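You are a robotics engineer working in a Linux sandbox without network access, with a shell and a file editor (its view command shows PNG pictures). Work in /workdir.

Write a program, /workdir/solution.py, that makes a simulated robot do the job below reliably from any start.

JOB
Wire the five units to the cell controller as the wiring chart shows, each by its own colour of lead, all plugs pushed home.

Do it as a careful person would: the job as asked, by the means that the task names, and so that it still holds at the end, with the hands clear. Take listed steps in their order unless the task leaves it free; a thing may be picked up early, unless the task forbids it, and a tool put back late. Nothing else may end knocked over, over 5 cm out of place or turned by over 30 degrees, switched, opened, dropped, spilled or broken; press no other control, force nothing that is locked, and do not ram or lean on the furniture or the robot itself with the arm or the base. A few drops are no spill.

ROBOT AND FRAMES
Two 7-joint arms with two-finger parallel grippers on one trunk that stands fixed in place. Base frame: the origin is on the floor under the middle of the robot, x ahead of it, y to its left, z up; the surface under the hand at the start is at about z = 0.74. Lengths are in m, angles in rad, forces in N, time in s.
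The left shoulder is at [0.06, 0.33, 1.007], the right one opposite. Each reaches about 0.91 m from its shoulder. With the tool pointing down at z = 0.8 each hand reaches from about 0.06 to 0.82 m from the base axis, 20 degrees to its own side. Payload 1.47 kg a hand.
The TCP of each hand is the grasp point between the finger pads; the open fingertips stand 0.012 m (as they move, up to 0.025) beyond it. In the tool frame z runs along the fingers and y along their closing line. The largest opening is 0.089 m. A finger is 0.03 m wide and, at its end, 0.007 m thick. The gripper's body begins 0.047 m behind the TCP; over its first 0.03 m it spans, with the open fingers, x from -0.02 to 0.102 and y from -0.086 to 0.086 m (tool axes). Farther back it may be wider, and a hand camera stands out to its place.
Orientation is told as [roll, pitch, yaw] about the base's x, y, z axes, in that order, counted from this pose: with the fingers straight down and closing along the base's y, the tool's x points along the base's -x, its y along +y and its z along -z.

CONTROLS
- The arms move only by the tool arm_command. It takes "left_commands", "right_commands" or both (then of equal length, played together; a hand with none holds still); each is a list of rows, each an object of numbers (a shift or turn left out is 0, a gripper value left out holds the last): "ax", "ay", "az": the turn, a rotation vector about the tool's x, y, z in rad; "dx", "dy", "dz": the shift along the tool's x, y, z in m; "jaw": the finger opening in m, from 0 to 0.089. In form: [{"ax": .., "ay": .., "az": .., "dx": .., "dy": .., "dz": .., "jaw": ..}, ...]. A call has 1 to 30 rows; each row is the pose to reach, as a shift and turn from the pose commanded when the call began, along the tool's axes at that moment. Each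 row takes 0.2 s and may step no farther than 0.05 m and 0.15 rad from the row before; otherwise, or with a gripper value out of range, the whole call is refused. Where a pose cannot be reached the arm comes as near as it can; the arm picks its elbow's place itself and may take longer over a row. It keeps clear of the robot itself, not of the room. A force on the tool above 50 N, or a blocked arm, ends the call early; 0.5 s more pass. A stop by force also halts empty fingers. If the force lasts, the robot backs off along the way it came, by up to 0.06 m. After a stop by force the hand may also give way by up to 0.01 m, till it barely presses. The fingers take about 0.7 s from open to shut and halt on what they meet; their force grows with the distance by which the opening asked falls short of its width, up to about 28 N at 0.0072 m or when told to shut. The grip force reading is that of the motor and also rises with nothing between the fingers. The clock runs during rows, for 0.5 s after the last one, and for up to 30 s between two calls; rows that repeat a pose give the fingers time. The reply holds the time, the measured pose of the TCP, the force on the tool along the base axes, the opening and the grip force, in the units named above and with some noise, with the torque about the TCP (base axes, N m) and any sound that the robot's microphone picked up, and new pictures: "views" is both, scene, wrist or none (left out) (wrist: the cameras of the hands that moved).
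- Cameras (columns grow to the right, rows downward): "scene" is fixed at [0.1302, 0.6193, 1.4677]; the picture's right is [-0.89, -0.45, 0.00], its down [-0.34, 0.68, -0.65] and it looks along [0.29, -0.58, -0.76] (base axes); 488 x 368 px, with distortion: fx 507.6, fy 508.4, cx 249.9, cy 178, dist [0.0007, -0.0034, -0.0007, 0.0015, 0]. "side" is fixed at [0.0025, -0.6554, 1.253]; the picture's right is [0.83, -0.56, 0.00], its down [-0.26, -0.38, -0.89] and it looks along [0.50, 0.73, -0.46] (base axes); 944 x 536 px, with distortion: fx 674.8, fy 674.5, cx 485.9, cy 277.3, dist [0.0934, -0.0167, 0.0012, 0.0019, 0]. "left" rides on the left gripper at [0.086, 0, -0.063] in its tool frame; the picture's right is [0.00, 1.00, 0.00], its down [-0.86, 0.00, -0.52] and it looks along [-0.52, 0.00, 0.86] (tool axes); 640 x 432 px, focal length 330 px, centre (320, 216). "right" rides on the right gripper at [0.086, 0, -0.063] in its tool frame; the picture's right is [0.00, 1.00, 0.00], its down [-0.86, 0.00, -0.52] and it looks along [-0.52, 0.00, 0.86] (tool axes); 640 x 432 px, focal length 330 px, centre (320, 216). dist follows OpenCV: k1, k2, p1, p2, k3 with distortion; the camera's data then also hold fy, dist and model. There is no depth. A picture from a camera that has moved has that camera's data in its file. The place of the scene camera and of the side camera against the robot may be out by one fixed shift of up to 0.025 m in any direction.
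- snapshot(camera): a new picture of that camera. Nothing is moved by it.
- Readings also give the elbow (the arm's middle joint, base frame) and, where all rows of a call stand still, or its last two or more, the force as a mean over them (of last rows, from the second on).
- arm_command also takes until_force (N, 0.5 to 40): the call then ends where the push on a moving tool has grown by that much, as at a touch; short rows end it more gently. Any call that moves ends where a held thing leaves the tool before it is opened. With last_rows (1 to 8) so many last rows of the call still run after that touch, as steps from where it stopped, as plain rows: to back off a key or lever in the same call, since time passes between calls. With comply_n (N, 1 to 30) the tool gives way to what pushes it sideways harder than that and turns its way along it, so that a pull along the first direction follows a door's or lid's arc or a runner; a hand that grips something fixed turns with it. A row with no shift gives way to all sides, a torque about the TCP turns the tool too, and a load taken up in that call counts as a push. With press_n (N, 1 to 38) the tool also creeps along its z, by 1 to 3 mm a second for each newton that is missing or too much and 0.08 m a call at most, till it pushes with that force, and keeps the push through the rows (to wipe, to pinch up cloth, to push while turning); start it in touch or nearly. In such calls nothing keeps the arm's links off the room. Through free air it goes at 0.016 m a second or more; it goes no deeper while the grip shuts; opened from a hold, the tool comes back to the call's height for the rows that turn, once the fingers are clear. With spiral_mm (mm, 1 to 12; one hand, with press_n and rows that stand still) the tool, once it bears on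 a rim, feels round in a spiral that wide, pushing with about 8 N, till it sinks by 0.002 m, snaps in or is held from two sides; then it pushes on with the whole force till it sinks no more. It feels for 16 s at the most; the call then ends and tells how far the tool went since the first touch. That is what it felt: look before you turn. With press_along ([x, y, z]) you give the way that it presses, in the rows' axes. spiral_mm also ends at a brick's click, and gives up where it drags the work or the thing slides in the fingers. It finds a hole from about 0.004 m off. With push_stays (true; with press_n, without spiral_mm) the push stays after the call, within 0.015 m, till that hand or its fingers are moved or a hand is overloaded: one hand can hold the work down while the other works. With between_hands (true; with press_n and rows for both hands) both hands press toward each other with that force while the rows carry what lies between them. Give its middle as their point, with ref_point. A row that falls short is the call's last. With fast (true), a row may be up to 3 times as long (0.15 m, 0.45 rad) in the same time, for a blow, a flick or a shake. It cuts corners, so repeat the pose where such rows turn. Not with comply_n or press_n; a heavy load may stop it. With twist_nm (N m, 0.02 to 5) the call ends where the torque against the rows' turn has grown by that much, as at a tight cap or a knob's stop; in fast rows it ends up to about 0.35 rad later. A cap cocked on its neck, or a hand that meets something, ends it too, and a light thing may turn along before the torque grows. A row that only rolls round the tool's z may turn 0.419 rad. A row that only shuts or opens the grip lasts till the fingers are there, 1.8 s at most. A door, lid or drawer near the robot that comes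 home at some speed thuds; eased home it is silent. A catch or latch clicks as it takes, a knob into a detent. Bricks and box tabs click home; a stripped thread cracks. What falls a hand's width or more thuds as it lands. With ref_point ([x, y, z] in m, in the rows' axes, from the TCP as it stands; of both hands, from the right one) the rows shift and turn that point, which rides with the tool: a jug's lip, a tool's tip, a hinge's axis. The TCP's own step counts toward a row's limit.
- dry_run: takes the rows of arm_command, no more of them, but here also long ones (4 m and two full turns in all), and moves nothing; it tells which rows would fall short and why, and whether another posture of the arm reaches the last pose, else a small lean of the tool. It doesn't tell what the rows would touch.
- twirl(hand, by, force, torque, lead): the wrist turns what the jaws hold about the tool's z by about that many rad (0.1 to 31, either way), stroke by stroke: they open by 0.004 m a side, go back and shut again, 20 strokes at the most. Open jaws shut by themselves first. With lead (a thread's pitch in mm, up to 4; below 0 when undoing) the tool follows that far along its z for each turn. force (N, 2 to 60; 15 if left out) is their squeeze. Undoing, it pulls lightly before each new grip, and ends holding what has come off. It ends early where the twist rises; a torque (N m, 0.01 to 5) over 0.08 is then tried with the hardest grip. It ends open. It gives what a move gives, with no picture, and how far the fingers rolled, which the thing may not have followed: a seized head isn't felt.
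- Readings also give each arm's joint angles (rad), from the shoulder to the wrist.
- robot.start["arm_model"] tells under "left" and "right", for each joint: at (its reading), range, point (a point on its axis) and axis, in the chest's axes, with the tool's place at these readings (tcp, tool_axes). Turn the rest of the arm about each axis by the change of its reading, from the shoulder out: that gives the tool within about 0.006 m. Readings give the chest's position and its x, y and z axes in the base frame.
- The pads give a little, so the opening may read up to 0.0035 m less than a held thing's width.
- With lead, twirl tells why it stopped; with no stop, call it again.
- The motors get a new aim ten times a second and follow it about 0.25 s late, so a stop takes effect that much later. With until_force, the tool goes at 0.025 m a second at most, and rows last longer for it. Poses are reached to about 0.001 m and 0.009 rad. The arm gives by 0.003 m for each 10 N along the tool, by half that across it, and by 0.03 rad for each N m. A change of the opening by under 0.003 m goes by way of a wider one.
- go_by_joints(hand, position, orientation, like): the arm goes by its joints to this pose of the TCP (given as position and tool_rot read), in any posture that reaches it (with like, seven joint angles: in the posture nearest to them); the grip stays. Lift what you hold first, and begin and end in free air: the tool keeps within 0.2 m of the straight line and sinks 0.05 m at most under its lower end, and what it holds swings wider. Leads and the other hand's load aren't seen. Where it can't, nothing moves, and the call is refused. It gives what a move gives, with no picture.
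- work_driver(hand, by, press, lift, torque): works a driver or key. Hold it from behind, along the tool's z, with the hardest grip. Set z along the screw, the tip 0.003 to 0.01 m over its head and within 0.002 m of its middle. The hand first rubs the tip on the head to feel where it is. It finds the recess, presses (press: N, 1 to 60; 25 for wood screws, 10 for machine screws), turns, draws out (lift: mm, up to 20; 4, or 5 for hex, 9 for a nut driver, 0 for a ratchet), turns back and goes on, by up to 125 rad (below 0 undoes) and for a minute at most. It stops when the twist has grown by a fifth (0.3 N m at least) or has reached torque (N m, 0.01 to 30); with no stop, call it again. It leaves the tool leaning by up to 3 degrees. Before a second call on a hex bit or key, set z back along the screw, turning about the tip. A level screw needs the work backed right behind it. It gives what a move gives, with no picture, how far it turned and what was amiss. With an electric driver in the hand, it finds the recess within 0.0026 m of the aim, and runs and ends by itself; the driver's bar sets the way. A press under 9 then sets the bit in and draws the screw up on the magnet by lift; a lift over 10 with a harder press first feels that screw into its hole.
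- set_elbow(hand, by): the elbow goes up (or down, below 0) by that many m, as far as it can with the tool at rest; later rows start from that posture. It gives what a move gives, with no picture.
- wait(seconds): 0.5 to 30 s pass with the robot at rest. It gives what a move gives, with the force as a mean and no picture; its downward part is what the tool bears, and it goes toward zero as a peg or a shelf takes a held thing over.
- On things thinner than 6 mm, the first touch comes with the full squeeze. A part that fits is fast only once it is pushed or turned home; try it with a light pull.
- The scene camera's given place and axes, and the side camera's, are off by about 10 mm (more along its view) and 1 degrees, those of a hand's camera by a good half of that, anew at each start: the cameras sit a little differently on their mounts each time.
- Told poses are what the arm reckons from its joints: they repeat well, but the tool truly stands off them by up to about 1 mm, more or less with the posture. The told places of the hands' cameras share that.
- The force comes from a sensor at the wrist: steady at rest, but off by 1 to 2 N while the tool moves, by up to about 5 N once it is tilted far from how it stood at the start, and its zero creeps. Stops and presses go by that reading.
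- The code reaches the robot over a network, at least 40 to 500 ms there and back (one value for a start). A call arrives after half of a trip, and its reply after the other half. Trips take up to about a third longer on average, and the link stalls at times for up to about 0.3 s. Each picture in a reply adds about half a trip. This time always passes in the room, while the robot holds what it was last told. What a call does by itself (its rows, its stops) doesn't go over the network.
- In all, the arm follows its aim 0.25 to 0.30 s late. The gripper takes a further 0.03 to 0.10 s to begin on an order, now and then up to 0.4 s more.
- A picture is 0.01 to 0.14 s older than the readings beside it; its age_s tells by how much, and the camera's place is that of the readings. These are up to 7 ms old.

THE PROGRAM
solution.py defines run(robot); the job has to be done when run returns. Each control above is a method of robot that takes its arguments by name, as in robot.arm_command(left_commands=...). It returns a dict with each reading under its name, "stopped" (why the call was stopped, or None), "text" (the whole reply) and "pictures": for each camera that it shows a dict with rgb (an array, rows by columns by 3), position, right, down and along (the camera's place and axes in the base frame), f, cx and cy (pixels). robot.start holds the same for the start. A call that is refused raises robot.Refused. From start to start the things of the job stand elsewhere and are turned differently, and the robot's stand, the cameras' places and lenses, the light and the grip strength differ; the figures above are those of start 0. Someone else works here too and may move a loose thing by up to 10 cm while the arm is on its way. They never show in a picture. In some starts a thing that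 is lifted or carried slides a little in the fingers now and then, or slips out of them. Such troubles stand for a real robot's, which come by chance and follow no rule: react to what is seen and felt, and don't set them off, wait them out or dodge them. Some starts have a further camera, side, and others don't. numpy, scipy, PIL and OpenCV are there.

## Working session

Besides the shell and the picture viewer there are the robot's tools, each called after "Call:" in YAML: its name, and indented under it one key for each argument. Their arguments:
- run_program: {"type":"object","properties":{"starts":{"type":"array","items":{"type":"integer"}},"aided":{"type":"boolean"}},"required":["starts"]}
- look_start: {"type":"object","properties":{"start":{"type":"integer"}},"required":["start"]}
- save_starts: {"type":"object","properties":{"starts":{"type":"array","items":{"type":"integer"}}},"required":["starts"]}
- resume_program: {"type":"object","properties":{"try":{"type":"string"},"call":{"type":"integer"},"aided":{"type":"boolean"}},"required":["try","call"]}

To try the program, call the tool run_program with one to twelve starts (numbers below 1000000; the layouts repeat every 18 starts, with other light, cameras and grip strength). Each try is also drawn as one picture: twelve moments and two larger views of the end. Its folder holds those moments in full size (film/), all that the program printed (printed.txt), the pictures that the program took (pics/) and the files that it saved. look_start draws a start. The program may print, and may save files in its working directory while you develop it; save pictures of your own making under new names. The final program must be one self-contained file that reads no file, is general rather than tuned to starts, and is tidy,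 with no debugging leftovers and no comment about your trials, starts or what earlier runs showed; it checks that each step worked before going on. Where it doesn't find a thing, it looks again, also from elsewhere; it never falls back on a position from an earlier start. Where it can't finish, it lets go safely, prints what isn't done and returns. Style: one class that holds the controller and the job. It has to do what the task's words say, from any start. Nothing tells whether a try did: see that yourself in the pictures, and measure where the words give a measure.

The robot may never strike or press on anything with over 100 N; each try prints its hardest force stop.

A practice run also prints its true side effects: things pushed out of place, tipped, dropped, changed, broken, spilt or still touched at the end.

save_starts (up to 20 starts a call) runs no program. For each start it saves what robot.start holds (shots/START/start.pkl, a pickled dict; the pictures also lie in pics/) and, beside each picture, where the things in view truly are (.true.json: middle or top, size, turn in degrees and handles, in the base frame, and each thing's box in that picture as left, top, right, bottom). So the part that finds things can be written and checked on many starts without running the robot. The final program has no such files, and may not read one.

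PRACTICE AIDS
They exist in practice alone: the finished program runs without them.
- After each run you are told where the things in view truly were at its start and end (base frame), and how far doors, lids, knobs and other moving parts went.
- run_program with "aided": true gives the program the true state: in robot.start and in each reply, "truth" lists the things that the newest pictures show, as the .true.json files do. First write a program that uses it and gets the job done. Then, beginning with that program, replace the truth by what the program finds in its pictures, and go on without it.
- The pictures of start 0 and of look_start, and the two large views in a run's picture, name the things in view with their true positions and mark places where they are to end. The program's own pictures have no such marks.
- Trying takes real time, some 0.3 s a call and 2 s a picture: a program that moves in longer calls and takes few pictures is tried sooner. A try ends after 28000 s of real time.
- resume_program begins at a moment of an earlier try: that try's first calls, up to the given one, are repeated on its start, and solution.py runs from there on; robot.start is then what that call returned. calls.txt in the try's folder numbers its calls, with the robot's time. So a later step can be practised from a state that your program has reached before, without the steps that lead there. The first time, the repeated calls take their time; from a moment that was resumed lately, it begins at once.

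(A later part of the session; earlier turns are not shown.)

```bash
cd /workdir && cat src/5_table.py src/7_job.py
```

```text
    # -------------------------------------------------- the leads on the table

    def painted(self, view):
        """Mark in a view how much of each colour its pixels hold, and where that can be told."""
        image = cv2.GaussianBlur(view.rgb.astype(np.float32), (0, 0), 0.7)
        pixels = np.dstack(np.meshgrid(np.arange(image.shape[1]), np.arange(image.shape[0])))
        ground, front = cast(view, pixels, 2, TABLE), cast(view, pixels, 0, self.face)
        ahead = ground[..., 0] - self.face
        strip = (ahead < -0.005) & (ahead > -0.25) & (np.abs(ground[..., 1] - self.middle) < 0.58)
        grey = (ahead > -0.002) & (np.abs(front[..., 1] - self.middle) < 0.36) | ~self.on_table(ground, 0.002)
        lit = strip & (view.grey > 0.5 * np.percentile(view.grey, 80))
        tone, brightness = chroma(image, np.median(image[lit] if lit.any() else image.reshape(-1, 3), 0))
        plain = (lit & (np.linalg.norm(tone, axis=2) < 0.07)).astype(np.float32)[..., None]
        weighted = cv2.blur(cv2.blur(np.dstack([tone * plain, plain]), (61, 61)), (61, 61))
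        tone -= weighted[..., :2] / (weighted[..., 2:] + 0.02)
        depth = np.linalg.norm(tone, axis=2)
        fingers = grown(~grown((brightness > 0.42) | (depth > 0.3), 2), 4)
        view.cover, view.fingers = {}, fingers
        for colour, full in TONES.items():
            share = tone @ np.array(full, np.float32) / np.dot(full, full)
            pure = share * np.linalg.norm(full) > (0.75 if colour == "white" else 0.9) * depth
            view.cover[colour] = np.clip((share - 0.15) / 0.7, 0, 1) * pure * ~fingers
        view.cover["blue"] *= depth > 0.22
        view.cover["white"] *= ~grey & ~grown(depth > 0.28, 2)
        view.bare = (depth < 0.06) & ~fingers
        view.known = {}
        for colour in TONES:
            others = np.any([view.cover[name] > 0.5 for name in TONES if name != colour], 0)
            hidden = fingers | (grown(others, 1) & (view.cover[colour] < 0.5))
            view.known[colour] = ~(hidden | grey if colour == "white" else hidden)
        return view

    def on_table(self, points, margin):
        """Whether points lie over the table, that far from its edges."""
        x, y = points[..., 0], points[..., 1]
        return (x > self.edge + margin) & (y > self.ends[0] + margin) & (y < self.ends[1] - margin)

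    def find_edges(self, views):
        """How far the bare table reaches toward the robot and to both sides."""
        points = self.grid(0)
        bare = np.zeros(points.shape[:2], bool)
        for view in views:
            pixels = project(view, points)
            bare |= in_frame(view, pixels) & (sample(view.bare.astype(np.uint8), pixels) > 0)
        self.edge = points[bare.mean(1) > 0.3, 0, 0].min()
        across = points[0, bare.mean(0) > 0.25, 1]
        self.ends = across.min(), across.max()

    def grid(self, height):
        """The points of the map of the table, at a height over it."""
        x, y = np.mgrid[-0.32:0:CELL, -0.68:0.68:CELL]
        return np.dstack([self.face + x, self.middle + y, np.full_like(x, TABLE + height)])

    def slice_at(self, views, height):
        """For each colour, how much the views show of it on the map at that height, and where they agree on it."""
        points = self.grid(height)
        covers = {colour: [] for colour in TONES}
        for view in views:
            pixels = project(view, points)
            framed = in_frame(view, pixels)
            for colour in TONES:
                cover = sample(np.where(view.known[colour], view.cover[colour], np.nan).astype(np.float32), pixels)
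                covers[colour].append(np.where(framed, cover, np.nan))
        votes = {colour: (np.array(stack) > 0.4).sum(0) for colour, stack in covers.items()}
        result = {}
        for colour, stack in covers.items():
            count = np.isfinite(stack).sum(0)
            result[colour] = Record(mean=(np.nansum(stack, 0) / np.maximum(count, 1)).astype(np.float32),
                                    agreed=(votes[colour] == count) & (count > (height > LEVELS[0])),
                                    uppermost=2 * votes[colour] > sum(votes.values()))
        return result

    def find_plugs(self, views, slices, colour, flat):
        """The plugs of a colour that lie loose on the table or on other leads."""
        hints = []
        for height in LEVELS[1:-1:2]:
            scores = np.array([cv2.filter2D(slices[height][colour].mean, -1, kernel, borderType=cv2.BORDER_CONSTANT)
                               for _, kernel in plug_filters()])
            best = scores.max(0)
            for i, j in np.argwhere((best == ndimage.maximum_filter(best, 13)) & (best > 0.62)):
                hints.append((best[i, j] - 4 * height, self.grid(height)[i, j],
                              plug_filters()[scores[:, i, j].argmax()][0]))
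        plugs, tried = [], []
        for _, at, heading in sorted(hints, key=lambda hint: -hint[0]):
            if len(tried) > 6 or any(np.linalg.norm((at - known)[:2]) < 0.02 for known in tried):
                continue
            tried.append(at)
            fits = [fit_plug(views, colour, flat, np.r_[at, 0, 0, way], [0.01, 0.01, 0.004, 0, 0.06, 0.3])
                    for way in (heading, heading - np.pi)]
            plug = max(filter(None, fits), key=lambda fit: fit.match + 0.4 * tail_shown(views, fit), default=None)
            if plug and plug.match > 0.65:
                place = (plug.at if plug.views > 1 else at)[:2]
                level = fit_plug(views, colour, flat, np.r_[place, TABLE + PLUG_HALF[2], 0, 0, plug.heading],
                                 [0.005, 0.005, 0, 0, 0, 0.2])
                if level and level.match > plug.match - (0.08 if colour == "white" or plug.views < 2 else 0.04):
                    plugs.append(level)
                elif plug.at[2] > TABLE + 0.003:
                    plugs.append(plug)
        return sorted(plugs, key=lambda plug: 4 * plug.at[2] - plug.match)

    def look(self):
        """Find out how all leads lie. While a plug is missing, look from further places."""
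        views = []
        for offset in (0.0, 0.09, -0.09):
            new = self.views_from(LOOKOUTS, (self.face, self.middle + offset))
            if np.isinf(self.edge):
                self.find_edges([self.painted(view) for view in new])
            views += [self.painted(view) for view in new]
            slices = {height: self.slice_at(views, height) for height in LEVELS}
            if all([self.find_lead(views, slices, lead) for lead in self.leads]):
                break
        self.drop_pins()
        self.find_crossings(views)
        return views

    def find_lead(self, views, slices, lead):
        """Find a lead's cable and plugs, in their sockets or loose. True if both plugs are found."""
        for socket in lead.sockets.values():
            if socket.filled:
                self.check_seat(views, lead, socket)
        places = [seat(socket) for socket in lead.sockets.values() if socket.filled]
        lead.anchored, lead.loose = bool(places), []
        levels = [slices[height][lead.colour] for height in LEVELS]
        shown = np.any([level.agreed & level.uppermost if lead.anchored else level.agreed for level in levels], 0)
        pieces, count = ndimage.label(grown(shown, 2))
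        sizes = np.bincount(pieces[shown], minlength=count + 1)
        lead.trace = self.grid(0.005)[shown & (sizes[pieces] >= 25)]
        for plug in self.find_plugs(views, slices, lead.colour, lead.flat) if len(places) < 2 else []:
            doubt = 0.015 + 2 * (plug.at[2] - TABLE - PLUG_HALF[2])
            if len(places) < 2 and all(np.linalg.norm(plug.at - place) > doubt for place in places):
                places.append(plug.at)
                lead.loose.append(plug)
        lead.loose.sort(key=lambda plug: -plug.at[1])
        return len(places) == 2

    @staticmethod
    def check_seat(views, lead, socket):
        """See whether a plug is still in its socket. It is proud if it did not snap in or is seen to stand out."""
        socket.plug = plug = fit_plug(views, lead.colour, lead.flat, np.r_[seat(socket), 0, 0, 0],
                                      [0.004, 0.001, 0.001, 0, 0.05, 0.05])
        socket.filled = plug.match > 0.5 if plug else all(match_socket(view, socket.at).score < 0.8 for view in views)
        socket.proud = False
        if plug and socket.filled:
            gap = seat(socket)[0] - plug.at[0] + 0.001 * lead.flat
            socket.least_gap = min(socket.least_gap, gap)
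            socket.proud = not socket.snapped or gap > socket.least_gap + 0.0018
        if not socket.proud:
            socket.pushes = 0

    def drop_pins(self):
        """Take the other leads' metal pins, which look white, out of the white lead's trace."""
        pins = [plug.at + 0.021 * turn(*plug.pose[3:])[:, 0]
                for lead in self.leads if lead.colour != "white" for plug in lead.loose]
        for lead in self.leads:
            if lead.colour == "white":
                lead.trace = lead.trace[clearance(np.reshape(pins, (-1, 3)), lead.trace) > 0.013]

    def find_crossings(self, views):
        """Note which loose lead lies across which: the upper one's colour fills a gap in the lower one."""
        colours = [lead.colour for lead in self.leads if not lead.anchored]
        votes = collections.Counter()
        for view, lower in itertools.product(views, colours):
            gaps = [gap for gap in find_gaps(view.cover[lower] > 0.3) if view.bare[gap].sum() < 0.3 * gap.sum()]
            votes.update((upper, lower) for upper in colours
                         if upper != lower and any(view.cover[upper][gap].mean() > 0.2 for gap in gaps))
        self.crossings = {pair for pair, count in votes.items() if count > len(views) / 3}

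    def obstacles(self, lead):
        """Points of the other leads: cables that hang from sockets, loose plugs, and cables that lie flat."""
        others = [each for each in self.leads if each is not lead]
        groups = {"hanging": [each.trace for each in others if each.anchored],
                  "plugs": [solid for each in others for plug in each.loose
                            for solid in placed_solids(plug.flat, plug.pose)[:3]],
                  "lying": [each.trace for each in others if not each.anchored]}
        return Record(**{name: np.vstack([np.empty((0, 3))] + group) for name, group in groups.items()})

    # ----------------------------------------------------------------- the job

    def wire(self, lead, grasps):
        """Take a lead by its loose plugs and put them in, the one nearer the middle first."""
        order = sorted(grasps, key=lambda hand: abs(lead.sockets[hand].at[1] - self.middle))
        first, last = order[0], order[-1]
        before = {hand: np.array([self.face - 0.07, lead.sockets[hand].at[1], CARRY_Z, 0, 0, 0]) for hand in grasps}
        waiting = dict(before)
        if first != last:
            waiting[last] = shifted(before[last], y=HANDS[last] * lack(abs(before[last][1] - before[first][1]), 0.24))
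        if not self.pick_up(grasps, waiting):
            return
        lifted = {hand: shifted(backed(self.aim[hand], 0.065), y=-0.008 * HANDS[hand] * (first != last))
                  for hand in grasps}
        if not (self.feel(lifted, 4) and self.feel(waiting, 4)):
            lead.snagged = all(map(self.holds, grasps))
        elif self.insert(first, lead.sockets[first]) and first != last:
            self.move({first: np.r_[self.face - 0.1, before[first][1] + 0.16 * HANDS[first], CLEAR_Z,
                                    0, 0, 0.3 * HANDS[first]]})
            if self.feel({last: before[last]}, 4):
                self.insert(last, lead.sockets[last])
        if self.held:
            lead.setbacks += 1
            self.put_back(lead, lifted)

    def push_again(self, lead, hand):
        """Grip a plug that stands proud of its socket, and push it home."""
        socket = lead.sockets[hand]
        socket.pushes += 1
        print(f"A {lead.colour} plug is pushed again.")
        grasp = Record(plug=socket.plug, pose=np.r_[socket.plug.at - [0.004, 0, 0.004], 0, 0, 0],
                       offset=np.array([-0.004, 0, -0.004]), jaw=CROSSWISE, width=0.0152, lean=0.0)
        self.park(other(hand))
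        self.swing(hand, np.r_[self.face - 0.11, grasp.pose[1], SWING_Z, 0, 0, 0])
        if not (self.move({hand: np.r_[grasp.pose[:2], CLEAR_Z, 0, 0, 0]}, jaw=grasp.jaw) and self.take(hand, grasp)):
            self.let_go(hand)
        elif not (self.push_in(hand, socket, 3) or self.insert(hand, socket)):
            self.put_back(lead, {hand: self.aim[hand]})

    def put_back(self, lead, lifted):
        """Lay down the plugs that did not go in: where they came from, or else within reach of the other end."""
        for hand in list(self.held):
            print(f"A {lead.colour} plug {'is laid down again' if self.holds(hand) else 'slipped from the fingers'}.")
            if not self.holds(hand):
                self.let_go(hand)
        goals = {hand: lifted[hand] for hand in self.held}
        for hand in goals:
            if other(hand) not in goals:
                self.park(other(hand))
            if lead.sockets[other(hand)].filled:
                spots = self.rate_spots(lead, hand, self.aim[hand][:2], self.far_end(lead, hand))
                spot = self.best_spot(hand, self.held[hand], spots)
                goals[hand] = self.bringing(hand, spot.at + 0.06 * UP, spot.angles)
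        if goals:
            self.feel(goals, 4)
        for hand in goals:
            self.set_down(hand)

    def shift(self, lead, grasps, spot):
        """Move one plug of a lead to a spot, carrying it just over the other plugs."""
        hand, = grasps
        lead.setbacks += 0.5 * (not lead.earlier)
        lead.shifts[spot.role] += 1
        lead.snagged = False
        if self.pick_up(grasps, {hand: np.r_[spot.at, spot.angles]}):
            if not (self.feel({hand: backed(self.aim[hand], 0.022)}, 4)
                    and self.feel({hand: self.bringing(hand, spot.at + 0.02 * UP, spot.angles)}, 3)):
                lead.shifts[spot.role] += 2
            self.set_down(hand)

    def roles(self, lead):
        """The loose plugs of a lead, by the hands that are to put them in."""
        hands = [hand for hand, socket in lead.sockets.items() if not socket.filled]
        if len(hands) > len(lead.loose) == 1 and np.sin(lead.loose[0].heading) < 0:
            hands.reverse()
        return dict(zip(hands, lead.loose))

    def far_end(self, lead, role):
        """Where the cable ends that leaves the plug of a role."""
        plugs, socket = self.roles(lead), lead.sockets[other(role)]
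        if socket.filled:
            return socket.at[:2] - [0.07, 0]
        if other(role) in plugs:
            return plugs[other(role)].at[:2]
        points = np.r_[lead.trace, [plugs[role].at - 0.1 * turn(*plugs[role].pose[3:])[:, 0]]]
        return points[np.linalg.norm(points - plugs[role].at, axis=1).argmax(), :2]

    def plan(self, lead):
        """The next step for a lead: to wire it if that is easy, else to move a plug so that it will be."""
        plugs = self.roles(lead)
        grasps = {hand: best for hand, plug in plugs.items() for best in self.side_grasps(hand, lead, plug)[:1]}
        if len(grasps) + lead.anchored == 2:
            hanging = self.obstacles(lead).hanging
            troubles = [grasp.cost + 0.5 * self.tangle(hand, lead, grasp.plug.at[None, :2], hanging)[0]
                        for hand, grasp in grasps.items()]
            apart = lead.anchored or grasps["left"].pose[1] - grasps["right"].pose[1] > 0.28
            if apart and not lead.snagged and max(troubles) < 0.25 + 0.25 * lead.setbacks:
                return functools.partial(self.wire, lead, grasps)
        return self.plan_shift(lead, np.inf)

    def plan_shift(self, lead, limit):
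        """The best step that moves a plug of a lead to a better spot, if it costs less than the limit."""
        step = None
        for role, plug in self.roles(lead).items():
            spots = self.rate_spots(lead, role, plug.at[:2], self.far_end(lead, role))
            for hand in HANDS:
                for grasp in self.side_grasps(hand, lead, plug)[:1] + self.end_grasps(hand, lead, plug):
                    spot = self.best_spot(hand, grasp, spots)
                    cost = grasp.cost + spot.cost + 0.2 * (hand != role) + 0.3 * lead.shifts[role]
                    if cost < limit:
                        step, limit = functools.partial(self.shift, lead, {hand: grasp}, spot), cost
        return step

    def plan_clearing(self, first, later):
        """A step that moves a later lead away while that is easy, if it lies across the first or in its loop."""
        for lead in later:
            trapped = any(self.tangle(hand, lead, plug.at[None, :2], self.hang(first))[0] > 0.5
                          for hand, plug in self.roles(lead).items())
            free = not lead.anchored and all(lower != lead.colour for _, lower in self.crossings)
            if free and (trapped or (lead.colour, first.colour) in self.crossings):
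                step = self.plan_shift(lead, 1.2)
                if step:
                    return step
        return None

    def hang(self, lead):
        """The loop in which a lead will hang once it is wired, seen from above."""
        left, right = [socket.at[1] for socket in lead.sockets.values()]
        across = np.cos(np.linspace(0, np.pi, 400))
        depth = np.sqrt(lack((left - right) ** 2, (0.93 * LEAD_SPAN) ** 2)) / 2
        out = depth * (1 - np.abs(across) ** 2.5) ** 0.4
        return np.c_[self.face - out, (left + right + (left - right) * across) / 2]

    def best_order(self, leads):
        """The order of wiring in which the fewest leads are lifted from under others or get hung over."""
        tangles = {(earlier.colour, later.colour, hand):
                   self.tangle(hand, later, plug.at[None, :2], self.hang(earlier))[0]
                   for earlier in self.leads for later in leads for hand, plug in self.roles(later).items()}

        def cost(order):
            total, wired = 0.0, [lead.colour for lead in self.leads if all(lead is not each for each in leads)]
            for rank, lead in enumerate(order):
                left, right = [min(0.6, max([0] + [tangles.get((colour, lead.colour, hand), 0) for colour in wired]))
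                               for hand in HANDS]
                total += left + right + 3 * left * right
                total += 0.5 * sum((lead.colour, earlier.colour) in self.crossings for earlier in order[:rank])
                urgency = (0.5 * (lead.anchored or lead is self.in_work) - 0.4 * lack(1.5, lead.setbacks)
                           + 3 * np.mean([plug.at[0] for plug in lead.loose] or [0]))
                total += rank * urgency
                wired.append(lead.colour)
            return total

        return min(itertools.permutations(leads), key=cost)

    def next_step(self):
        """The step for the lead that comes first in the best order, or for the next one that can be taken."""
        for lead in self.leads:
            for hand, socket in lead.sockets.items():
                if socket.filled and socket.proud and socket.pushes < 3:
                    return functools.partial(self.push_again, lead, hand)
        order = self.best_order(self.unwired())
        while order:
            for rank, lead in enumerate(order):
                lead.earlier = order[:rank]
            self.in_work, *order = order
            step = self.plan(self.in_work)
            if step:
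                return self.plan_clearing(self.in_work, order) or step
        return None

    def unwired(self):
        return [lead for lead in self.leads if not all(socket.filled for socket in lead.sockets.values())]

    def work(self):
        """Read the chart; then take one step at a time, and look at the whole table after each."""
        for hand, side in HANDS.items():
            self.swing(hand, np.array([0.36, 0.22 * side, 1.0, 0, 0, 0]))
        self.read_chart(self.survey())
        self.look()
        for _ in range(ROUNDS):
            step = self.next_step()
            if not step:
                break
            step()
            self.look()

    def report(self):
        """Print what is not done."""
        faults = [f"the {lead.colour} lead is not wired" for lead in self.unwired()]
        faults += [f"a {lead.colour} plug may not be home"
                   for lead in self.leads for socket in lead.sockets.values() if socket.proud]
        if faults or not self.leads:
            print(f"Not done: {'; '.join(faults) or 'no lead is wired'}.")
        else:
            print("All leads are wired as the chart shows.")

    def run(self):
        """Do the job. Whatever comes of it, end with empty hands and tell what is not done."""
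        try:
            self.work()
        except (RuntimeError, ValueError, self.robot.Refused) as trouble:
            print(f"Stopped: {trouble}.")
            for hand in list(self.held):
                self.set_down(hand)
        self.report()
```

```bash
cd /workdir && cat src/0_head.py src/6_hands.py
```

```text
"""Wire five units to the cell controller as the wiring chart shows.

The hand cameras find the sockets, read the chart and map the leads on the table. Each lead is taken by both
plugs, one in each hand, and the plugs are pressed in till they snap. A plug that cannot be taken where it lies
is first laid somewhere better. The next step is always chosen from a fresh look at the table.
"""
import collections
import functools
import itertools
from types import SimpleNamespace as Record

import cv2
import numpy as np
from scipy import ndimage
from scipy.optimize import least_squares, linear_sum_assignment
from scipy.spatial import cKDTree
from scipy.spatial.transform import Rotation

# A hand's pose is [x, y, z, roll, pitch, yaw] of the point between its fingertips.
HANDS = {"left": 1, "right": -1}
TIP = 0.0245                    # fingertips beyond the TCP, with the jaws nearly shut
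WRIST = 0.2715                  # wrist behind the fingertips
SHOULDER = np.array([0.06, 0.33, 1.007])
REACH = (0.205, 0.715)          # wrist from shoulder
TWIST = (-0.75, 5.7)            # a hand's outward yaw against its arm
POSTURE = np.array([1.4, -0.9, -1.2, 2.25, -0.8, 1.35, -2.5])   # elbow out, which gives the wrist room to turn
OPEN, LENGTHWISE, CROSSWISE, SHUT = 0.089, 0.04, 0.022, 0.0

TABLE = 0.74
SOCKET_Z = TABLE + 0.04
CARRY_Z = TABLE + 0.085
CLEAR_Z = TABLE + 0.14
SWING_Z = TABLE + 0.22
LEAD_SPAN = 0.43                # from plug to plug, stretched out
PLUG_HALF = np.array([0.015, 0.0075, 0.0075])
UP = np.array([0.0, 0.0, 1.0])
ROUNDS = 40                     # steps before the job is given up

# Each colour of lead as chroma() gives it against the table.
TONES = {"red": (0.56, 0.32), "yellow": (0.06, 0.60), "green": (-0.50, 0.03), "blue": (-0.27, -0.54),
         "white": (-0.062, -0.112)}
CELL = 0.002                    # the map of the table
LEVELS = (0.003, 0.009, 0.015, 0.021, 0.027, 0.033, 0.039)

# Poses from which the left hand's camera looks. All but the overviews count from the middle of the boxes' front.
OVERVIEWS = [(0.40, 0.14, 1.03, 0, -0.68, 0), (0.32, 0.22, 0.97, 0, -0.2, 0)]
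CLOSE_UPS = [(-0.10, 0.15, 0.90, 0, -0.25, 0.6), (-0.10, 0.19, 0.90, 0, -0.25, -0.4),
             (-0.09, 0.13, 0.87, 0, -0.4, 0), (-0.09, 0.24, 0.87, 0, -0.4, 0)]
CHART_LOOKS = [(-0.10, 0.13, 1.03, 0, -0.75, 0), (-0.08, 0.20, 0.95, 0, -0.45, 0)]
LOOKOUTS = [(-0.04, 0.14, 0.95, 0, 0.45, 0.1), (-0.14, 0.32, 0.97, 0, 0.25, 0.25), (-0.23, 0.16, 0.93, 0, -0.1, 0)]

# Blocks round a socket: their front from the socket's, their half width and their top over the table.
CONTROLLER = [(0, 0.031, 0.092)]
UNIT = [(0, 0.031, 0.07), (0.004, 0.026, 0.087), (0.013, 0.02, 0.115)]
SEATED_PLUG = [(-0.042, 0.008, 0.048)]

# The gripper's half width, at heights over its fingertips, with the jaws around a plug.
GRIPPER = np.array([(0.0195, 0.0), (0.026, 0.02), (0.0375, 0.055), (0.058, 0.064), (0.063, 0.068), (0.063, 0.11)])


# -------------------------------------------------------------------- geometry

def turn(roll, pitch, yaw):
    return Rotation.from_euler("xyz", [roll, pitch, yaw]).as_matrix()


def tool_axes(pose):
    return turn(*pose[3:]) * [-1, 1, -1]


def other(hand):
    return "left" if hand == "right" else "right"


def outward(hand, heading):
    """A heading as the yaw that this hand comes to by turning outward."""
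    return HANDS[hand] * ((HANDS[hand] * heading + 1.2) % (2 * np.pi) - 1.2)


def backed(pose, distance):
    """A pose drawn back along the fingers."""
    return shifted(pose, *(-distance * tool_axes(pose)[:, 2]))


def shifted(pose, x=0.0, y=0.0, z=0.0):
    return pose + [x, y, z, 0, 0, 0]


def seat(socket):
    """Where the middle of a plug is when it is home in a socket."""
    return socket.at - [PLUG_HALF[0], 0, 0]


@functools.lru_cache(None)
def gripper_skin(jaw):
    """Points on the gripper and its camera, in tool axes from between the fingertips."""
    heights = np.arange(0, 0.11, 0.004)
    widths = np.interp(heights, GRIPPER[:, 1], GRIPPER[:, 0]) + (jaw - CROSSWISE) / 2
    sides = [(x * (0.015 if h < 0.055 else 0.02), y * w, -h)
             for w, h in zip(widths, heights) for x in (-1, 0, 1) for y in (-1, 1)]
    camera = [(x, y, -0.0715) for x in (0.06, 0.08, 0.102) for y in (-0.03, 0, 0.03)]
    return np.array(sides + camera)


def clearance(points, spots):
    """How far spots of the table are from the nearest of some points."""
    return cKDTree(np.r_[points[:, :2], [[9.0, 9.0]]]).query(spots[..., :2])[0]


def under_fingers(grasp, points):
    """Whether the fingers would come down on these points."""
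    local = (points - grasp.pose[:3]) @ turn(0, 0, grasp.pose[5])
    return (np.abs(local[:, :2]) < [0.017, grasp.jaw / 2 + 0.009]).all(1).sum() > 2


def lack(room, wanted):
    """By how much the room falls short of what is wanted."""
    return np.maximum(wanted - room, 0)


# -------------------------------------------------------------------- pictures

def project(view, points):
    """Pixel coordinates of points given in the base frame."""
    seen = (points - view.at) @ view.axes
    return view.f * seen[..., :2] / np.maximum(seen[..., 2:], 1e-3) + view.centre


def cast(view, pixels, axis, value):
    """Where the rays through pixels meet the plane on which that coordinate has that value."""
    flat = (np.asarray(pixels, float) - view.centre) / view.f
    rays = np.concatenate([flat, np.ones_like(flat[..., :1])], -1) @ view.axes.T
    return view.at + rays * ((value - view.at[axis]) / rays[..., axis, None])


def sample(image, pixels):
    pixels = pixels.astype(np.float32)
    return cv2.remap(image, pixels[..., 0], pixels[..., 1], cv2.INTER_LINEAR,
                     borderMode=cv2.BORDER_REPLICATE)


def in_frame(view, pixels):
    height, width = view.rgb.shape[:2]
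    return ((pixels >= 0) & (pixels <= [width - 1, height - 1])).all(-1)


def chroma(rgb, reference):
    """The hue and depth of colours against a reference, as points in a plane, and their brightness."""
    shares = rgb / reference
    brightness = shares.mean(-1)
    plane = np.array([[0.707, 0.408], [-0.707, 0.408], [0, -0.816]], np.float32)
    return shares @ plane / (brightness[..., None] + 0.05), brightness


def grown(mask, radius):
    """A mask widened by that many pixels."""
    disc = cv2.getStructuringElement(cv2.MORPH_ELLIPSE, (2 * radius + 1,) * 2)
    return cv2.dilate(mask.astype(np.uint8), disc) > 0


def find_gaps(mask):
    """The short gaps between the pieces of a mask, each as a mask."""
    count, pieces, stats, _ = cv2.connectedComponentsWithStats(mask.astype(np.uint8))
    distances = [cv2.distanceTransform((pieces != piece).astype(np.uint8), cv2.DIST_L2, 5)
                 for piece in range(1, count) if stats[piece, cv2.CC_STAT_AREA] > 40]
    ways = (first + second for first, second in itertools.combinations(distances, 2))
    return [(way < way.min() + 1) & ~mask for way in ways if way.min() < 80]


# --------------------------------------------------------------------- sockets

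def face_grid(half_width, half_height, step):
    """Offsets that cover a patch of a box's front, as the robot reads it."""
    across, down = round(half_width / step), round(half_height / step)
    z, y = np.mgrid[down:-down - 1:-1, across:-across - 1:-1] * step
    return np.dstack([0 * y, y, z])


@functools.lru_cache(None)
def socket_stencil(flat, blur_across, blur_down):
    """A socket's hole and printed outline at 0.5 mm a pixel; the blurs are in 0.1 mm."""
    down, across = np.abs(np.mgrid[-118:119, -128:129]) * 0.1
    hole = (across < 6.7) & (down < 4.7) if flat else np.hypot(across, down) < 3.25
    outline = np.abs(np.maximum(across - 10.3, down - 9.1)) < 0.3
    drawn = 1 - np.maximum(hole, 0.8 * outline).astype(np.float32)
    return cv2.GaussianBlur(drawn, (0, 0), blur_across, sigmaY=blur_down)[3::5, 3::5].copy()


def match_socket(view, near, scale=1.0):
    """The best match of a socket on the upright plane through a point."""
    step = 0.0005
    best = Record(score=0.0)
    pixels = project(view, near + scale * face_grid(0.0165, 0.0155, step))
    if not in_frame(view, pixels[[0, 0, -1, -1], [0, -1, 0, -1]]).all():
        return best
    patch = sample(view.grey, pixels)
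    middle = np.array(patch.shape) // 2
    spans = [np.linalg.norm(pixels[tuple(middle + d)] - pixels[tuple(middle)]) for d in ([0, 1], [1, 0])]
    blurs = [int(np.clip(round(3.5 / span), 1, 30)) for span in spans]
    for flat in (False, True):
        scores = cv2.matchTemplate(patch, socket_stencil(flat, *blurs), cv2.TM_CCOEFF_NORMED)
        _, score, _, (i, j) = cv2.minMaxLoc(scores)
        if 0 < min(i, j) and max(i, j) < len(scores) - 1 and score > best.score:
            offset = [k - len(scores) // 2 + (a - c) / (2 * (a - 2 * b + c) - 1e-9)
                      for k, (a, b, c) in ((i, scores[j, i - 1:i + 2]), (j, scores[j - 1:j + 2, i]))]
            best = Record(score=score, flat=flat, view=view,
                          pixel=project(view, near - scale * step * np.r_[0, offset]))
    return best


def find_sockets(view):
    """All sockets that a view shows."""
    bright = np.log(view.grey + 8)
    found = []
    for size in (1.3, 2.6, 5.0):
        spot = cv2.GaussianBlur(bright, (0, 0), 2 * size) - cv2.GaussianBlur(bright, (0, 0), size)
        peaks = np.argwhere((spot == cv2.dilate(spot, np.ones((7, 7)))) & (spot > 0.06))
        for point in cast(view, peaks[:, ::-1], 2, SOCKET_Z):
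            if view.at[0] + 0.05 < point[0] < 0.8 and abs(point[1]) < 0.8 and match_socket(view, point).score > 0.55:
                found += [match_socket(view, point, scale) for scale in (0.88, 0.94, 1.0, 1.06, 1.13)]
    kept = []
    for socket in sorted(found, key=lambda socket: -socket.score):
        if socket.score > 0.8 and all(np.linalg.norm(socket.pixel - known.pixel) > 10 for known in kept):
            kept.append(socket)
    return kept


# ------------------------------------------------------------------- the chart

def find_bars(picture):
    """The left and right ends of the chart's coloured bars in an upright picture."""
    tone, brightness = chroma(picture, np.median(picture, (0, 1)))
    depth = np.linalg.norm(tone, axis=2)
    bars = {}
    for colour, full in TONES.items():
        shown = (tone @ full > 0.85 * depth * np.linalg.norm(full)) & (depth > 0.3) & (brightness > 0.25)
        count, pieces, stats, _ = cv2.connectedComponentsWithStats(shown.astype(np.uint8))
        if colour != "white" and count > 1 and stats[1:, cv2.CC_STAT_WIDTH].max() > 80:
            rows, columns = np.nonzero(pieces == 1 + stats[1:, cv2.CC_STAT_WIDTH].argmax())
            ends = [columns.min(), columns.max()]
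            bars[colour] = np.c_[ends, np.polyval(np.polyfit(columns, rows, 1), ends)]
    return bars


def word_shape(ink):
    """A word cut out along its letters' extent, and scaled so that the product of two words is their likeness."""
    rows, columns = [np.flatnonzero(profile > share * profile.max())
                     for profile, share in ((ink.mean(1), 0.45), (ink.max(0), 0.5))]
    if min(len(rows), len(columns)) < 4:
        return np.zeros(96 * 16)
    word = cv2.resize(ink[rows[0]:rows[-1] + 1, columns[0]:columns[-1] + 1], (96, 16), interpolation=cv2.INTER_AREA)
    word = cv2.GaussianBlur(word, (0, 0), 1.2)
    word = (word - word.mean(1, keepdims=True)).ravel()
    return word / (np.linalg.norm(word) + 1e-9)


def unit_name(views, socket):
    """The word that is printed over a unit's socket, from the views that show it largest."""
    points = socket.at + 0.019 * UP + face_grid(0.0275, 0.0075, 0.00025)
    patches = []
    for view in views:
        pixels = project(view, points)
        if in_frame(view, pixels).all():
            patch = sample(view.grey, pixels)
            paper = np.percentile(patch, 80, axis=0)
            if paper.min() > 0.45 * paper.max():
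                area = cv2.contourArea(pixels[[0, 0, -1, -1], [0, -1, -1, 0]].astype(np.float32))
                patches.append((area, lack(patch, np.percentile(patch, 70, axis=1, keepdims=True)).astype(np.float32)))
    patches.sort(key=lambda patch: -patch[0])
    return sum((word_shape(ink) for _, ink in patches[:3]), np.zeros(96 * 16)) / max(1, len(patches[:3]))


def chart_readings(view, near):
    """The ways to read a chart that stands near a point: its rows' colours, and the word at the end of each."""
    pixels = project(view, near + face_grid(0.5, 0.19, 0.001))
    bars = find_bars(sample(view.rgb, pixels).astype(np.float32))
    if len(bars) < len(TONES) - 1:
        return
    for white_row in range(len(TONES)):
        colours = sorted(bars, key=lambda colour: bars[colour][:, 1].mean())
        colours.insert(white_row, "white")
        places = np.array([[(end, colours.index(colour)) for colour in bars for end in (0.0, 1.0)]])
        ends = np.vstack(list(bars.values()))
        layout = cv2.findHomography(places, ends)[0]
        if layout is None or np.abs(cv2.perspectiveTransform(places, layout) - ends).max() > 4:
            continue
        words = []
        for row in range(len(colours)):
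            badge = np.dstack(np.meshgrid(np.linspace(1.03, 1.67, 190), row + np.linspace(-0.52, 0.18, 40)))
            patch = sample(view.grey, sample(pixels.astype(np.float32), cv2.perspectiveTransform(badge, layout)))
            words.append(word_shape(lack(np.percentile(patch, 30), patch).astype(np.float32)))
        yield colours, np.array(words)


    # ---------------------------------------------------------------- grasping

    def box_gap(self, pose, jaw):
        """How far the gripper keeps from the boxes, from what stands on them and from the plugs in them."""
        points = pose[:3] + gripper_skin(jaw) @ tool_axes(pose).T
        gaps = []
        for socket in self.sockets:
            x, y, z = (points - socket.at * [1, 1, 0] - TABLE * UP).T
            blocks = (CONTROLLER if socket.is_port else UNIT) + SEATED_PLUG * int(socket.filled)
            gaps += [np.max([front - x, np.abs(y) - half, z - top], 0).min() for front, half, top in blocks]
        return min(gaps)

    @staticmethod
    def wrist_gap(hand, tips, angles):
        """How far the wrist keeps from the ends of its reach and of its twist, with the fingertips at these places."""
        arm = tips + WRIST * turn(*angles)[:, 2] - SHOULDER * [1, HANDS[hand], 1]
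        distance = np.linalg.norm(arm, axis=-1)
        twist = HANDS[hand] * (angles[2] - np.arctan2(arm[..., 1], arm[..., 0]))
        return np.min([distance - REACH[0], REACH[1] - distance,
                       0.06 * (twist - TWIST[0]), 0.06 * (TWIST[1] - twist)], 0)

    def rated(self, hand, lead, room, grasps):
        """Those grasps that can be made, each with the trouble that it may give added to its cost.

        They should keep that much room from the boxes, and more where one has failed before.
        """
        obstacles = self.obstacles(lead)
        possible = []
        for grasp in grasps:
            grasp.pose[:3] -= tool_axes(grasp.pose) @ grasp.offset
            gap, reach = self.box_gap(grasp.pose, grasp.jaw), self.wrist_gap(hand, grasp.pose[:3], grasp.pose[3:])
            misses = sum(jaw == grasp.jaw and np.linalg.norm(grasp.plug.at - place) < 0.015
                         for place, jaw in self.misses)
            grasp.cost += 60 * lack(gap, room + 0.002 * misses) + 8 * lack(reach, 0.01) + 0.35 * misses
            axis = grasp.plug.at + np.outer(np.linspace(-0.026, 0.026, 27), turn(*grasp.plug.pose[3:])[:, 0])
            raised = np.r_[obstacles.hanging, obstacles.lying[clearance(axis, obstacles.lying) < 0.003]]
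            grasp.cost += 0.6 * under_fingers(grasp, raised) + 0.45 * under_fingers(grasp, obstacles.plugs)
            grasp.cost += abs(grasp.pose[3]) * under_fingers(grasp, obstacles.lying)
            grasp.cost += 0.15 * max(0, abs(HANDS[hand] * grasp.pose[5] - 1.3) - 1.5)
            if gap > -0.004 and reach > 0:
                possible.append(grasp)
        return sorted(possible, key=lambda grasp: grasp.cost)

    def side_grasps(self, hand, lead, plug):
        """The ways to take a plug by its sides, as it is held to be put in; the best comes first."""
        grasps = []
        for roll in np.radians([0, 5, -5, 9, -9, 13, -13, 16, -16, 19, -19, 22, -22]):
            floor = max(0.0052, 0.018 * abs(np.sin(roll))) + 0.015 * abs(np.sin(plug.pitch))
            depth = min(0.004, (plug.at[2] - TABLE - floor) / np.cos(roll))
            grasps.append(Record(plug=plug, pose=np.r_[plug.at, roll, plug.pitch, outward(hand, plug.heading)],
                                 offset=np.array([-0.004, 0, -depth]), jaw=CROSSWISE, width=0.0152, lean=0.0,
                                 cost=abs(roll) * (1 + plug.flat) + max(0, abs(plug.pitch) - 0.15)))
        return self.rated(hand, lead, 0.003, grasps)

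    def end_grasps(self, hand, lead, plug):
        """The ways to pinch a plug's body lengthwise, above its pin and sleeve; that fits close to the boxes."""
        yaw = HANDS[hand] * ((HANDS[hand] * plug.heading + np.pi / 2 + 0.6) % np.pi - 0.6)
        roll = -plug.pitch * np.sin(plug.heading - yaw)
        ways = [(0.35, 0)] + [(-0.35, aside) for aside in (0, 0.003, 0.006, 0.009, 0.012)]
        return self.rated(hand, lead, 0.0045, [
            Record(plug=plug, pose=np.r_[plug.at, roll, lean, yaw], jaw=LENGTHWISE, width=0.03, lean=lean,
                   offset=np.array([-aside, 0, 0.0064 if plug.flat else 0.0046]),
                   cost=0.1 + 0.4 * plug.flat + 5 * aside + 0.05 * lean)
            for lean, aside in ways])

    def park(self, hand):
        """Take an empty hand out of the other's way."""
        self.move({hand: np.r_[self.face - 0.1, self.middle + 0.5 * HANDS[hand], 0.95, 0, 0, 0.8 * HANDS[hand]]})

    def pick_up(self, grasps, goals):
        """Look at plugs from close by and grip them, coming from over the poses that they are to be brought to.

        True if all are held; else the hands are empty and raised.
        """
        if len(grasps) == 1:
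            self.park(other(*grasps))
        for hand in sorted(goals, key=lambda hand: HANDS[hand] * (self.middle - goals[hand][1])):
            x, y, *_, yaw = goals[hand]
            self.swing(hand, np.array([min(x, self.face - 0.11), y, SWING_Z, 0, 0, yaw]))
        hovers = {hand: backed(grasp.pose, 0.085) for hand, grasp in grasps.items()}
        above = {hand: np.r_[hover[:2], CLEAR_Z, hover[3:]] for hand, hover in hovers.items()}
        if self.move(above, jaw=max(grasp.jaw for grasp in grasps.values())) and self.move(hovers, rest=1):
            failed = [hand for hand, grasp in grasps.items() if not self.second_look(hand, grasp)]
        else:
            failed = list(grasps)
        for hand in sorted(grasps, key=lambda hand: -grasps[hand].cost):
            if not failed and not self.take(hand, grasps[hand]):
                failed.append(hand)
        for hand in failed:
            print(f"The {hand} hand could not take a {grasps[hand].plug.colour} plug.")
            self.misses.append((grasps[hand].plug.at, grasps[hand].jaw))
        for hand, grasp in grasps.items() if failed else ():
            self.let_go(hand, grasp.jaw)
        return not failed

    def second_look(self, hand, grasp):
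        """Set a grasp right by a picture from above it. False if the plug is no longer there."""
        old = grasp.plug
        plug = fit_plug([self.painted(self.view(hand))], old.colour, old.flat, old.pose, [0.005, 0.005, 0, 0, 0, 0.2])
        if not (plug and plug.match > 0.65 and np.linalg.norm(plug.at - old.at) < 0.008):
            return False
        pose = np.r_[plug.at, grasp.pose[3:5], grasp.pose[5] + plug.heading - old.heading]
        grasp.pose = shifted(pose, *(-tool_axes(pose) @ grasp.offset))
        return True

    def take(self, hand, grasp):
        """Go down round a plug and grip it. True if it is held."""
        over = shifted(backed(grasp.pose, 0.004), z=0.01)
        if self.move({hand: shifted(over, z=0.024)}) and self.settle(hand, over, touch=6):
            self.feel({hand: shifted(grasp.pose, z=-0.002 * abs(np.sin(grasp.pose[3])))}, 3.5, step=0.004)
            short = self.pose(hand)[2] - grasp.pose[2]
            if short < 0.003 and abs(self.grip(hand, SHUT) - grasp.width) < 0.0027:
                grasp.offset = grasp.offset + [0, 0, short - 0.0005]
                self.held[hand] = grasp
                return True
        return False

    def let_go(self, hand, jaw=CROSSWISE):
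        """Open a hand a little and raise it clear of the leads and boxes."""
        self.held.pop(hand, None)
        self.grip(hand, jaw)
        if self.aim[hand][2] < CARRY_Z:
            self.move({hand: backed(self.aim[hand], CARRY_Z - self.aim[hand][2])})
        if self.aim[hand][2] < CLEAR_Z:
            self.move({hand: shifted(self.aim[hand], -0.01, 0, CLEAR_Z - self.aim[hand][2])})

    def bringing(self, hand, point, angles=(0, 0, 0)):
        """The pose in which a hand has the middle of its plug at a point."""
        pose = np.r_[point, angles]
        return shifted(pose, *(-tool_axes(pose) @ self.held[hand].offset))

    def set_down(self, hand):
        """Lower the held plug onto the table and let go of it."""
        grasp = self.held[hand]
        if self.holds(hand):
            pose = self.aim[hand]
            drop = (pose[:3] + tool_axes(pose) @ grasp.offset)[2] - TABLE - PLUG_HALF[2]
            self.feel({hand: shifted(pose, z=-max(0, drop - 0.012))}, 4)
            self.feel({hand: shifted(pose, z=0.0005 - drop)}, 2.5, step=0.004)
        self.let_go(hand, grasp.jaw)

    # ------------------------------------------------ where to lay a plug down

    def tangle(self, hand, lead, spots, hanging):
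        """How much hanging cables would hinder a hand that takes its plug from these spots to its socket."""
        hanging = hanging[::3]
        x, y = (hanging[:, :2] - spots[:, None]).transpose(2, 0, 1)
        passed = (np.abs(x) < 0.015) & (y * HANDS[hand] < 0)
        detour = (passed * HANDS[hand] * (hanging[:, 1] - lead.sockets[hand].at[1])).max(1, initial=0)
        return 14 * lack(clearance(hanging, spots), 0.035) + 12 * lack(0.06, detour)

    def awkwardness(self, hand, lead, spots):
        """How hard it would be for a hand to take its plug from these spots of the table and put it in."""
        obstacles = self.obstacles(lead)
        x, y = spots.T
        from_boxes = np.hypot(self.face - x, lack(0.33, np.abs(y - self.middle)))
        from_edges = np.min([x - self.edge, y - self.ends[0], self.ends[1] - y], 0)
        from_cables = clearance(obstacles.lying, spots)
        reach = self.wrist_gap(hand, np.c_[spots, np.full(len(spots), TABLE)], (0, 0, HANDS[hand] * np.pi / 2))
        loops = np.vstack([obstacles.hanging[:, :2]] + [self.hang(earlier) for earlier in lead.earlier])
        return (self.tangle(hand, lead, spots, loops) + 25 * lack(clearance(obstacles.plugs, spots), 0.03)
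                + 10 * lack(from_cables, 0.011) + 2 * lack(from_cables, 0.022) + 12 * lack(from_boxes, 0.062)
                + 25 * lack(from_edges, 0.03) + 12 * lack(reach, 0.02))

    def rate_spots(self, lead, role, here, far):
        """Spots for the plug that a role's hand is to put in, the headings there and what each would cost.

        The plug is carried straight from here, and draws a loose far end along.
        """
        spots = np.mgrid[-0.25:-0.064:0.005, -0.62:0.62:0.01].reshape(2, -1).T + [self.face, self.middle]
        path = np.linspace(here, spots, 9)[1:]
        ends = np.tile(far, (len(spots), 1))
        if lead.sockets[other(role)].filled:
            span = np.linalg.norm(spots - far, axis=1)
            cost = 10 * lack(span, 0.2) + 30 * lack(0.3, span)
        else:
            for place in path:
                span = np.linalg.norm(place - ends, axis=1) + 1e-9
                ends = ends + (place - ends) * (lack(LEAD_SPAN, span) / span)[:, None]
            along = (here - far) / np.linalg.norm(here - far)
            cost = 5 * lack(span, LEAD_SPAN - 0.015) + np.abs((ends - far) @ [[0.4 * along[0], -12 * along[1]],
                                                                             [0.4 * along[1], 12 * along[0]]]).sum(1)
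            cost += np.mean([self.awkwardness(other(role), lead, ends + jitter)
                             for jitter in ([0.005, 0.01], [-0.005, -0.01])], 0)
        for earlier in lead.earlier:
            cost += 50 * lack(clearance(earlier.trace, np.linspace(ends, spots, 30)).min(0), 0.018)
        headings = np.arctan2(*(spots - ends).T[::-1])
        cost += 2 * self.awkwardness(role, lead, spots) + np.linalg.norm((spots - here) * [1.5, 0.4], axis=1)
        cost += 20 * lack(clearance(self.obstacles(lead).hanging, path).min(0), 0.025)
        cost += 0.5 * lack(0.4, np.abs(outward(role, headings) - HANDS[role] * np.pi / 2))
        cost += np.linalg.norm(spots - here, axis=1) < 0.015
        places = np.c_[spots, np.full(len(spots), TABLE + PLUG_HALF[2])]
        return Record(role=role, at=places, headings=headings, cost=cost)

    def best_spot(self, hand, grasp, spots):
        """The best of the spots for a plug that is held in this way."""
        turns = (spots.headings - grasp.plug.heading + np.pi) % (2 * np.pi) - np.pi
        yaws = HANDS[hand] * np.clip(HANDS[hand] * (grasp.pose[5] + turns), -0.5, 5.0)
        path = np.linspace(grasp.plug.at, spots.at, 9)[1:]
        reach = self.wrist_gap(hand, path, (0, grasp.lean, grasp.pose[5]))
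        cost = spots.cost + 30 * lack(reach[-1], 0.015) + 60 * lack(reach.min(0), 0)
        best = cost.argmin()
        return Record(role=spots.role, at=spots.at[best], angles=(0, grasp.lean, yaws[best]), cost=cost[best])

    # --------------------------------------------------------------- inserting

    def press(self, hand, spiral):
        """Push the held plug toward the boxes, feeling for the hole in a spiral. True if it snaps in."""
        along = tool_axes(self.aim[hand])[0].tolist()
        rows = {hand + "_commands": self.rows(hand, [self.aim[hand]] * 8)}
        self.state = self.robot.arm_command(**rows, press_n=17, press_along=along, spiral_mm=spiral)
        self.aim[hand] = self.pose(hand)
        return "snap" in str(self.state.get("heard"))

    def is_fast(self, hand):
        """Whether the held plug stays in its socket under a light pull."""
        before = self.pose(hand)[0]
        self.move({hand: shifted(self.aim[hand], -0.007)}, touch=3.5, step=0.002)
        return bool(self.state["stopped"]) and self.holds(hand) and before - self.pose(hand)[0] < 0.003

    def push_in(self, hand, socket, spiral):
        """Push the held plug home from right before its socket and let go. If it does not hold, draw it back."""
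        home = self.bringing(hand, seat(socket))
        self.move({hand: home}, touch=5, step=0.008)
        socket.snapped = self.press(hand, spiral) or (socket.filled and socket.snapped)
        deep = self.pose(hand)[0] > home[0] - 0.003
        socket.filled = (socket.snapped or deep) and self.is_fast(hand)
        if socket.filled:
            self.let_go(hand)
        else:
            self.move({hand: np.r_[home[0] - 0.024, self.aim[hand][1:]]}, step=0.01)
        return socket.filled

    def insert(self, hand, socket):
        """Bring the held plug to its socket and put it in. True if it is home; else it is raised again."""
        ready = shifted(self.bringing(hand, seat(socket)), -0.024)
        for spiral in (5, 8):
            if not (self.feel({hand: ready}, 6) and self.settle(hand, ready) and self.holds(hand)):
                break
            if self.push_in(hand, socket, spiral):
                return True
        self.feel({hand: np.r_[self.face - 0.07, self.aim[hand][1], CARRY_Z, 0, 0, 0]}, 6)
        return False
```

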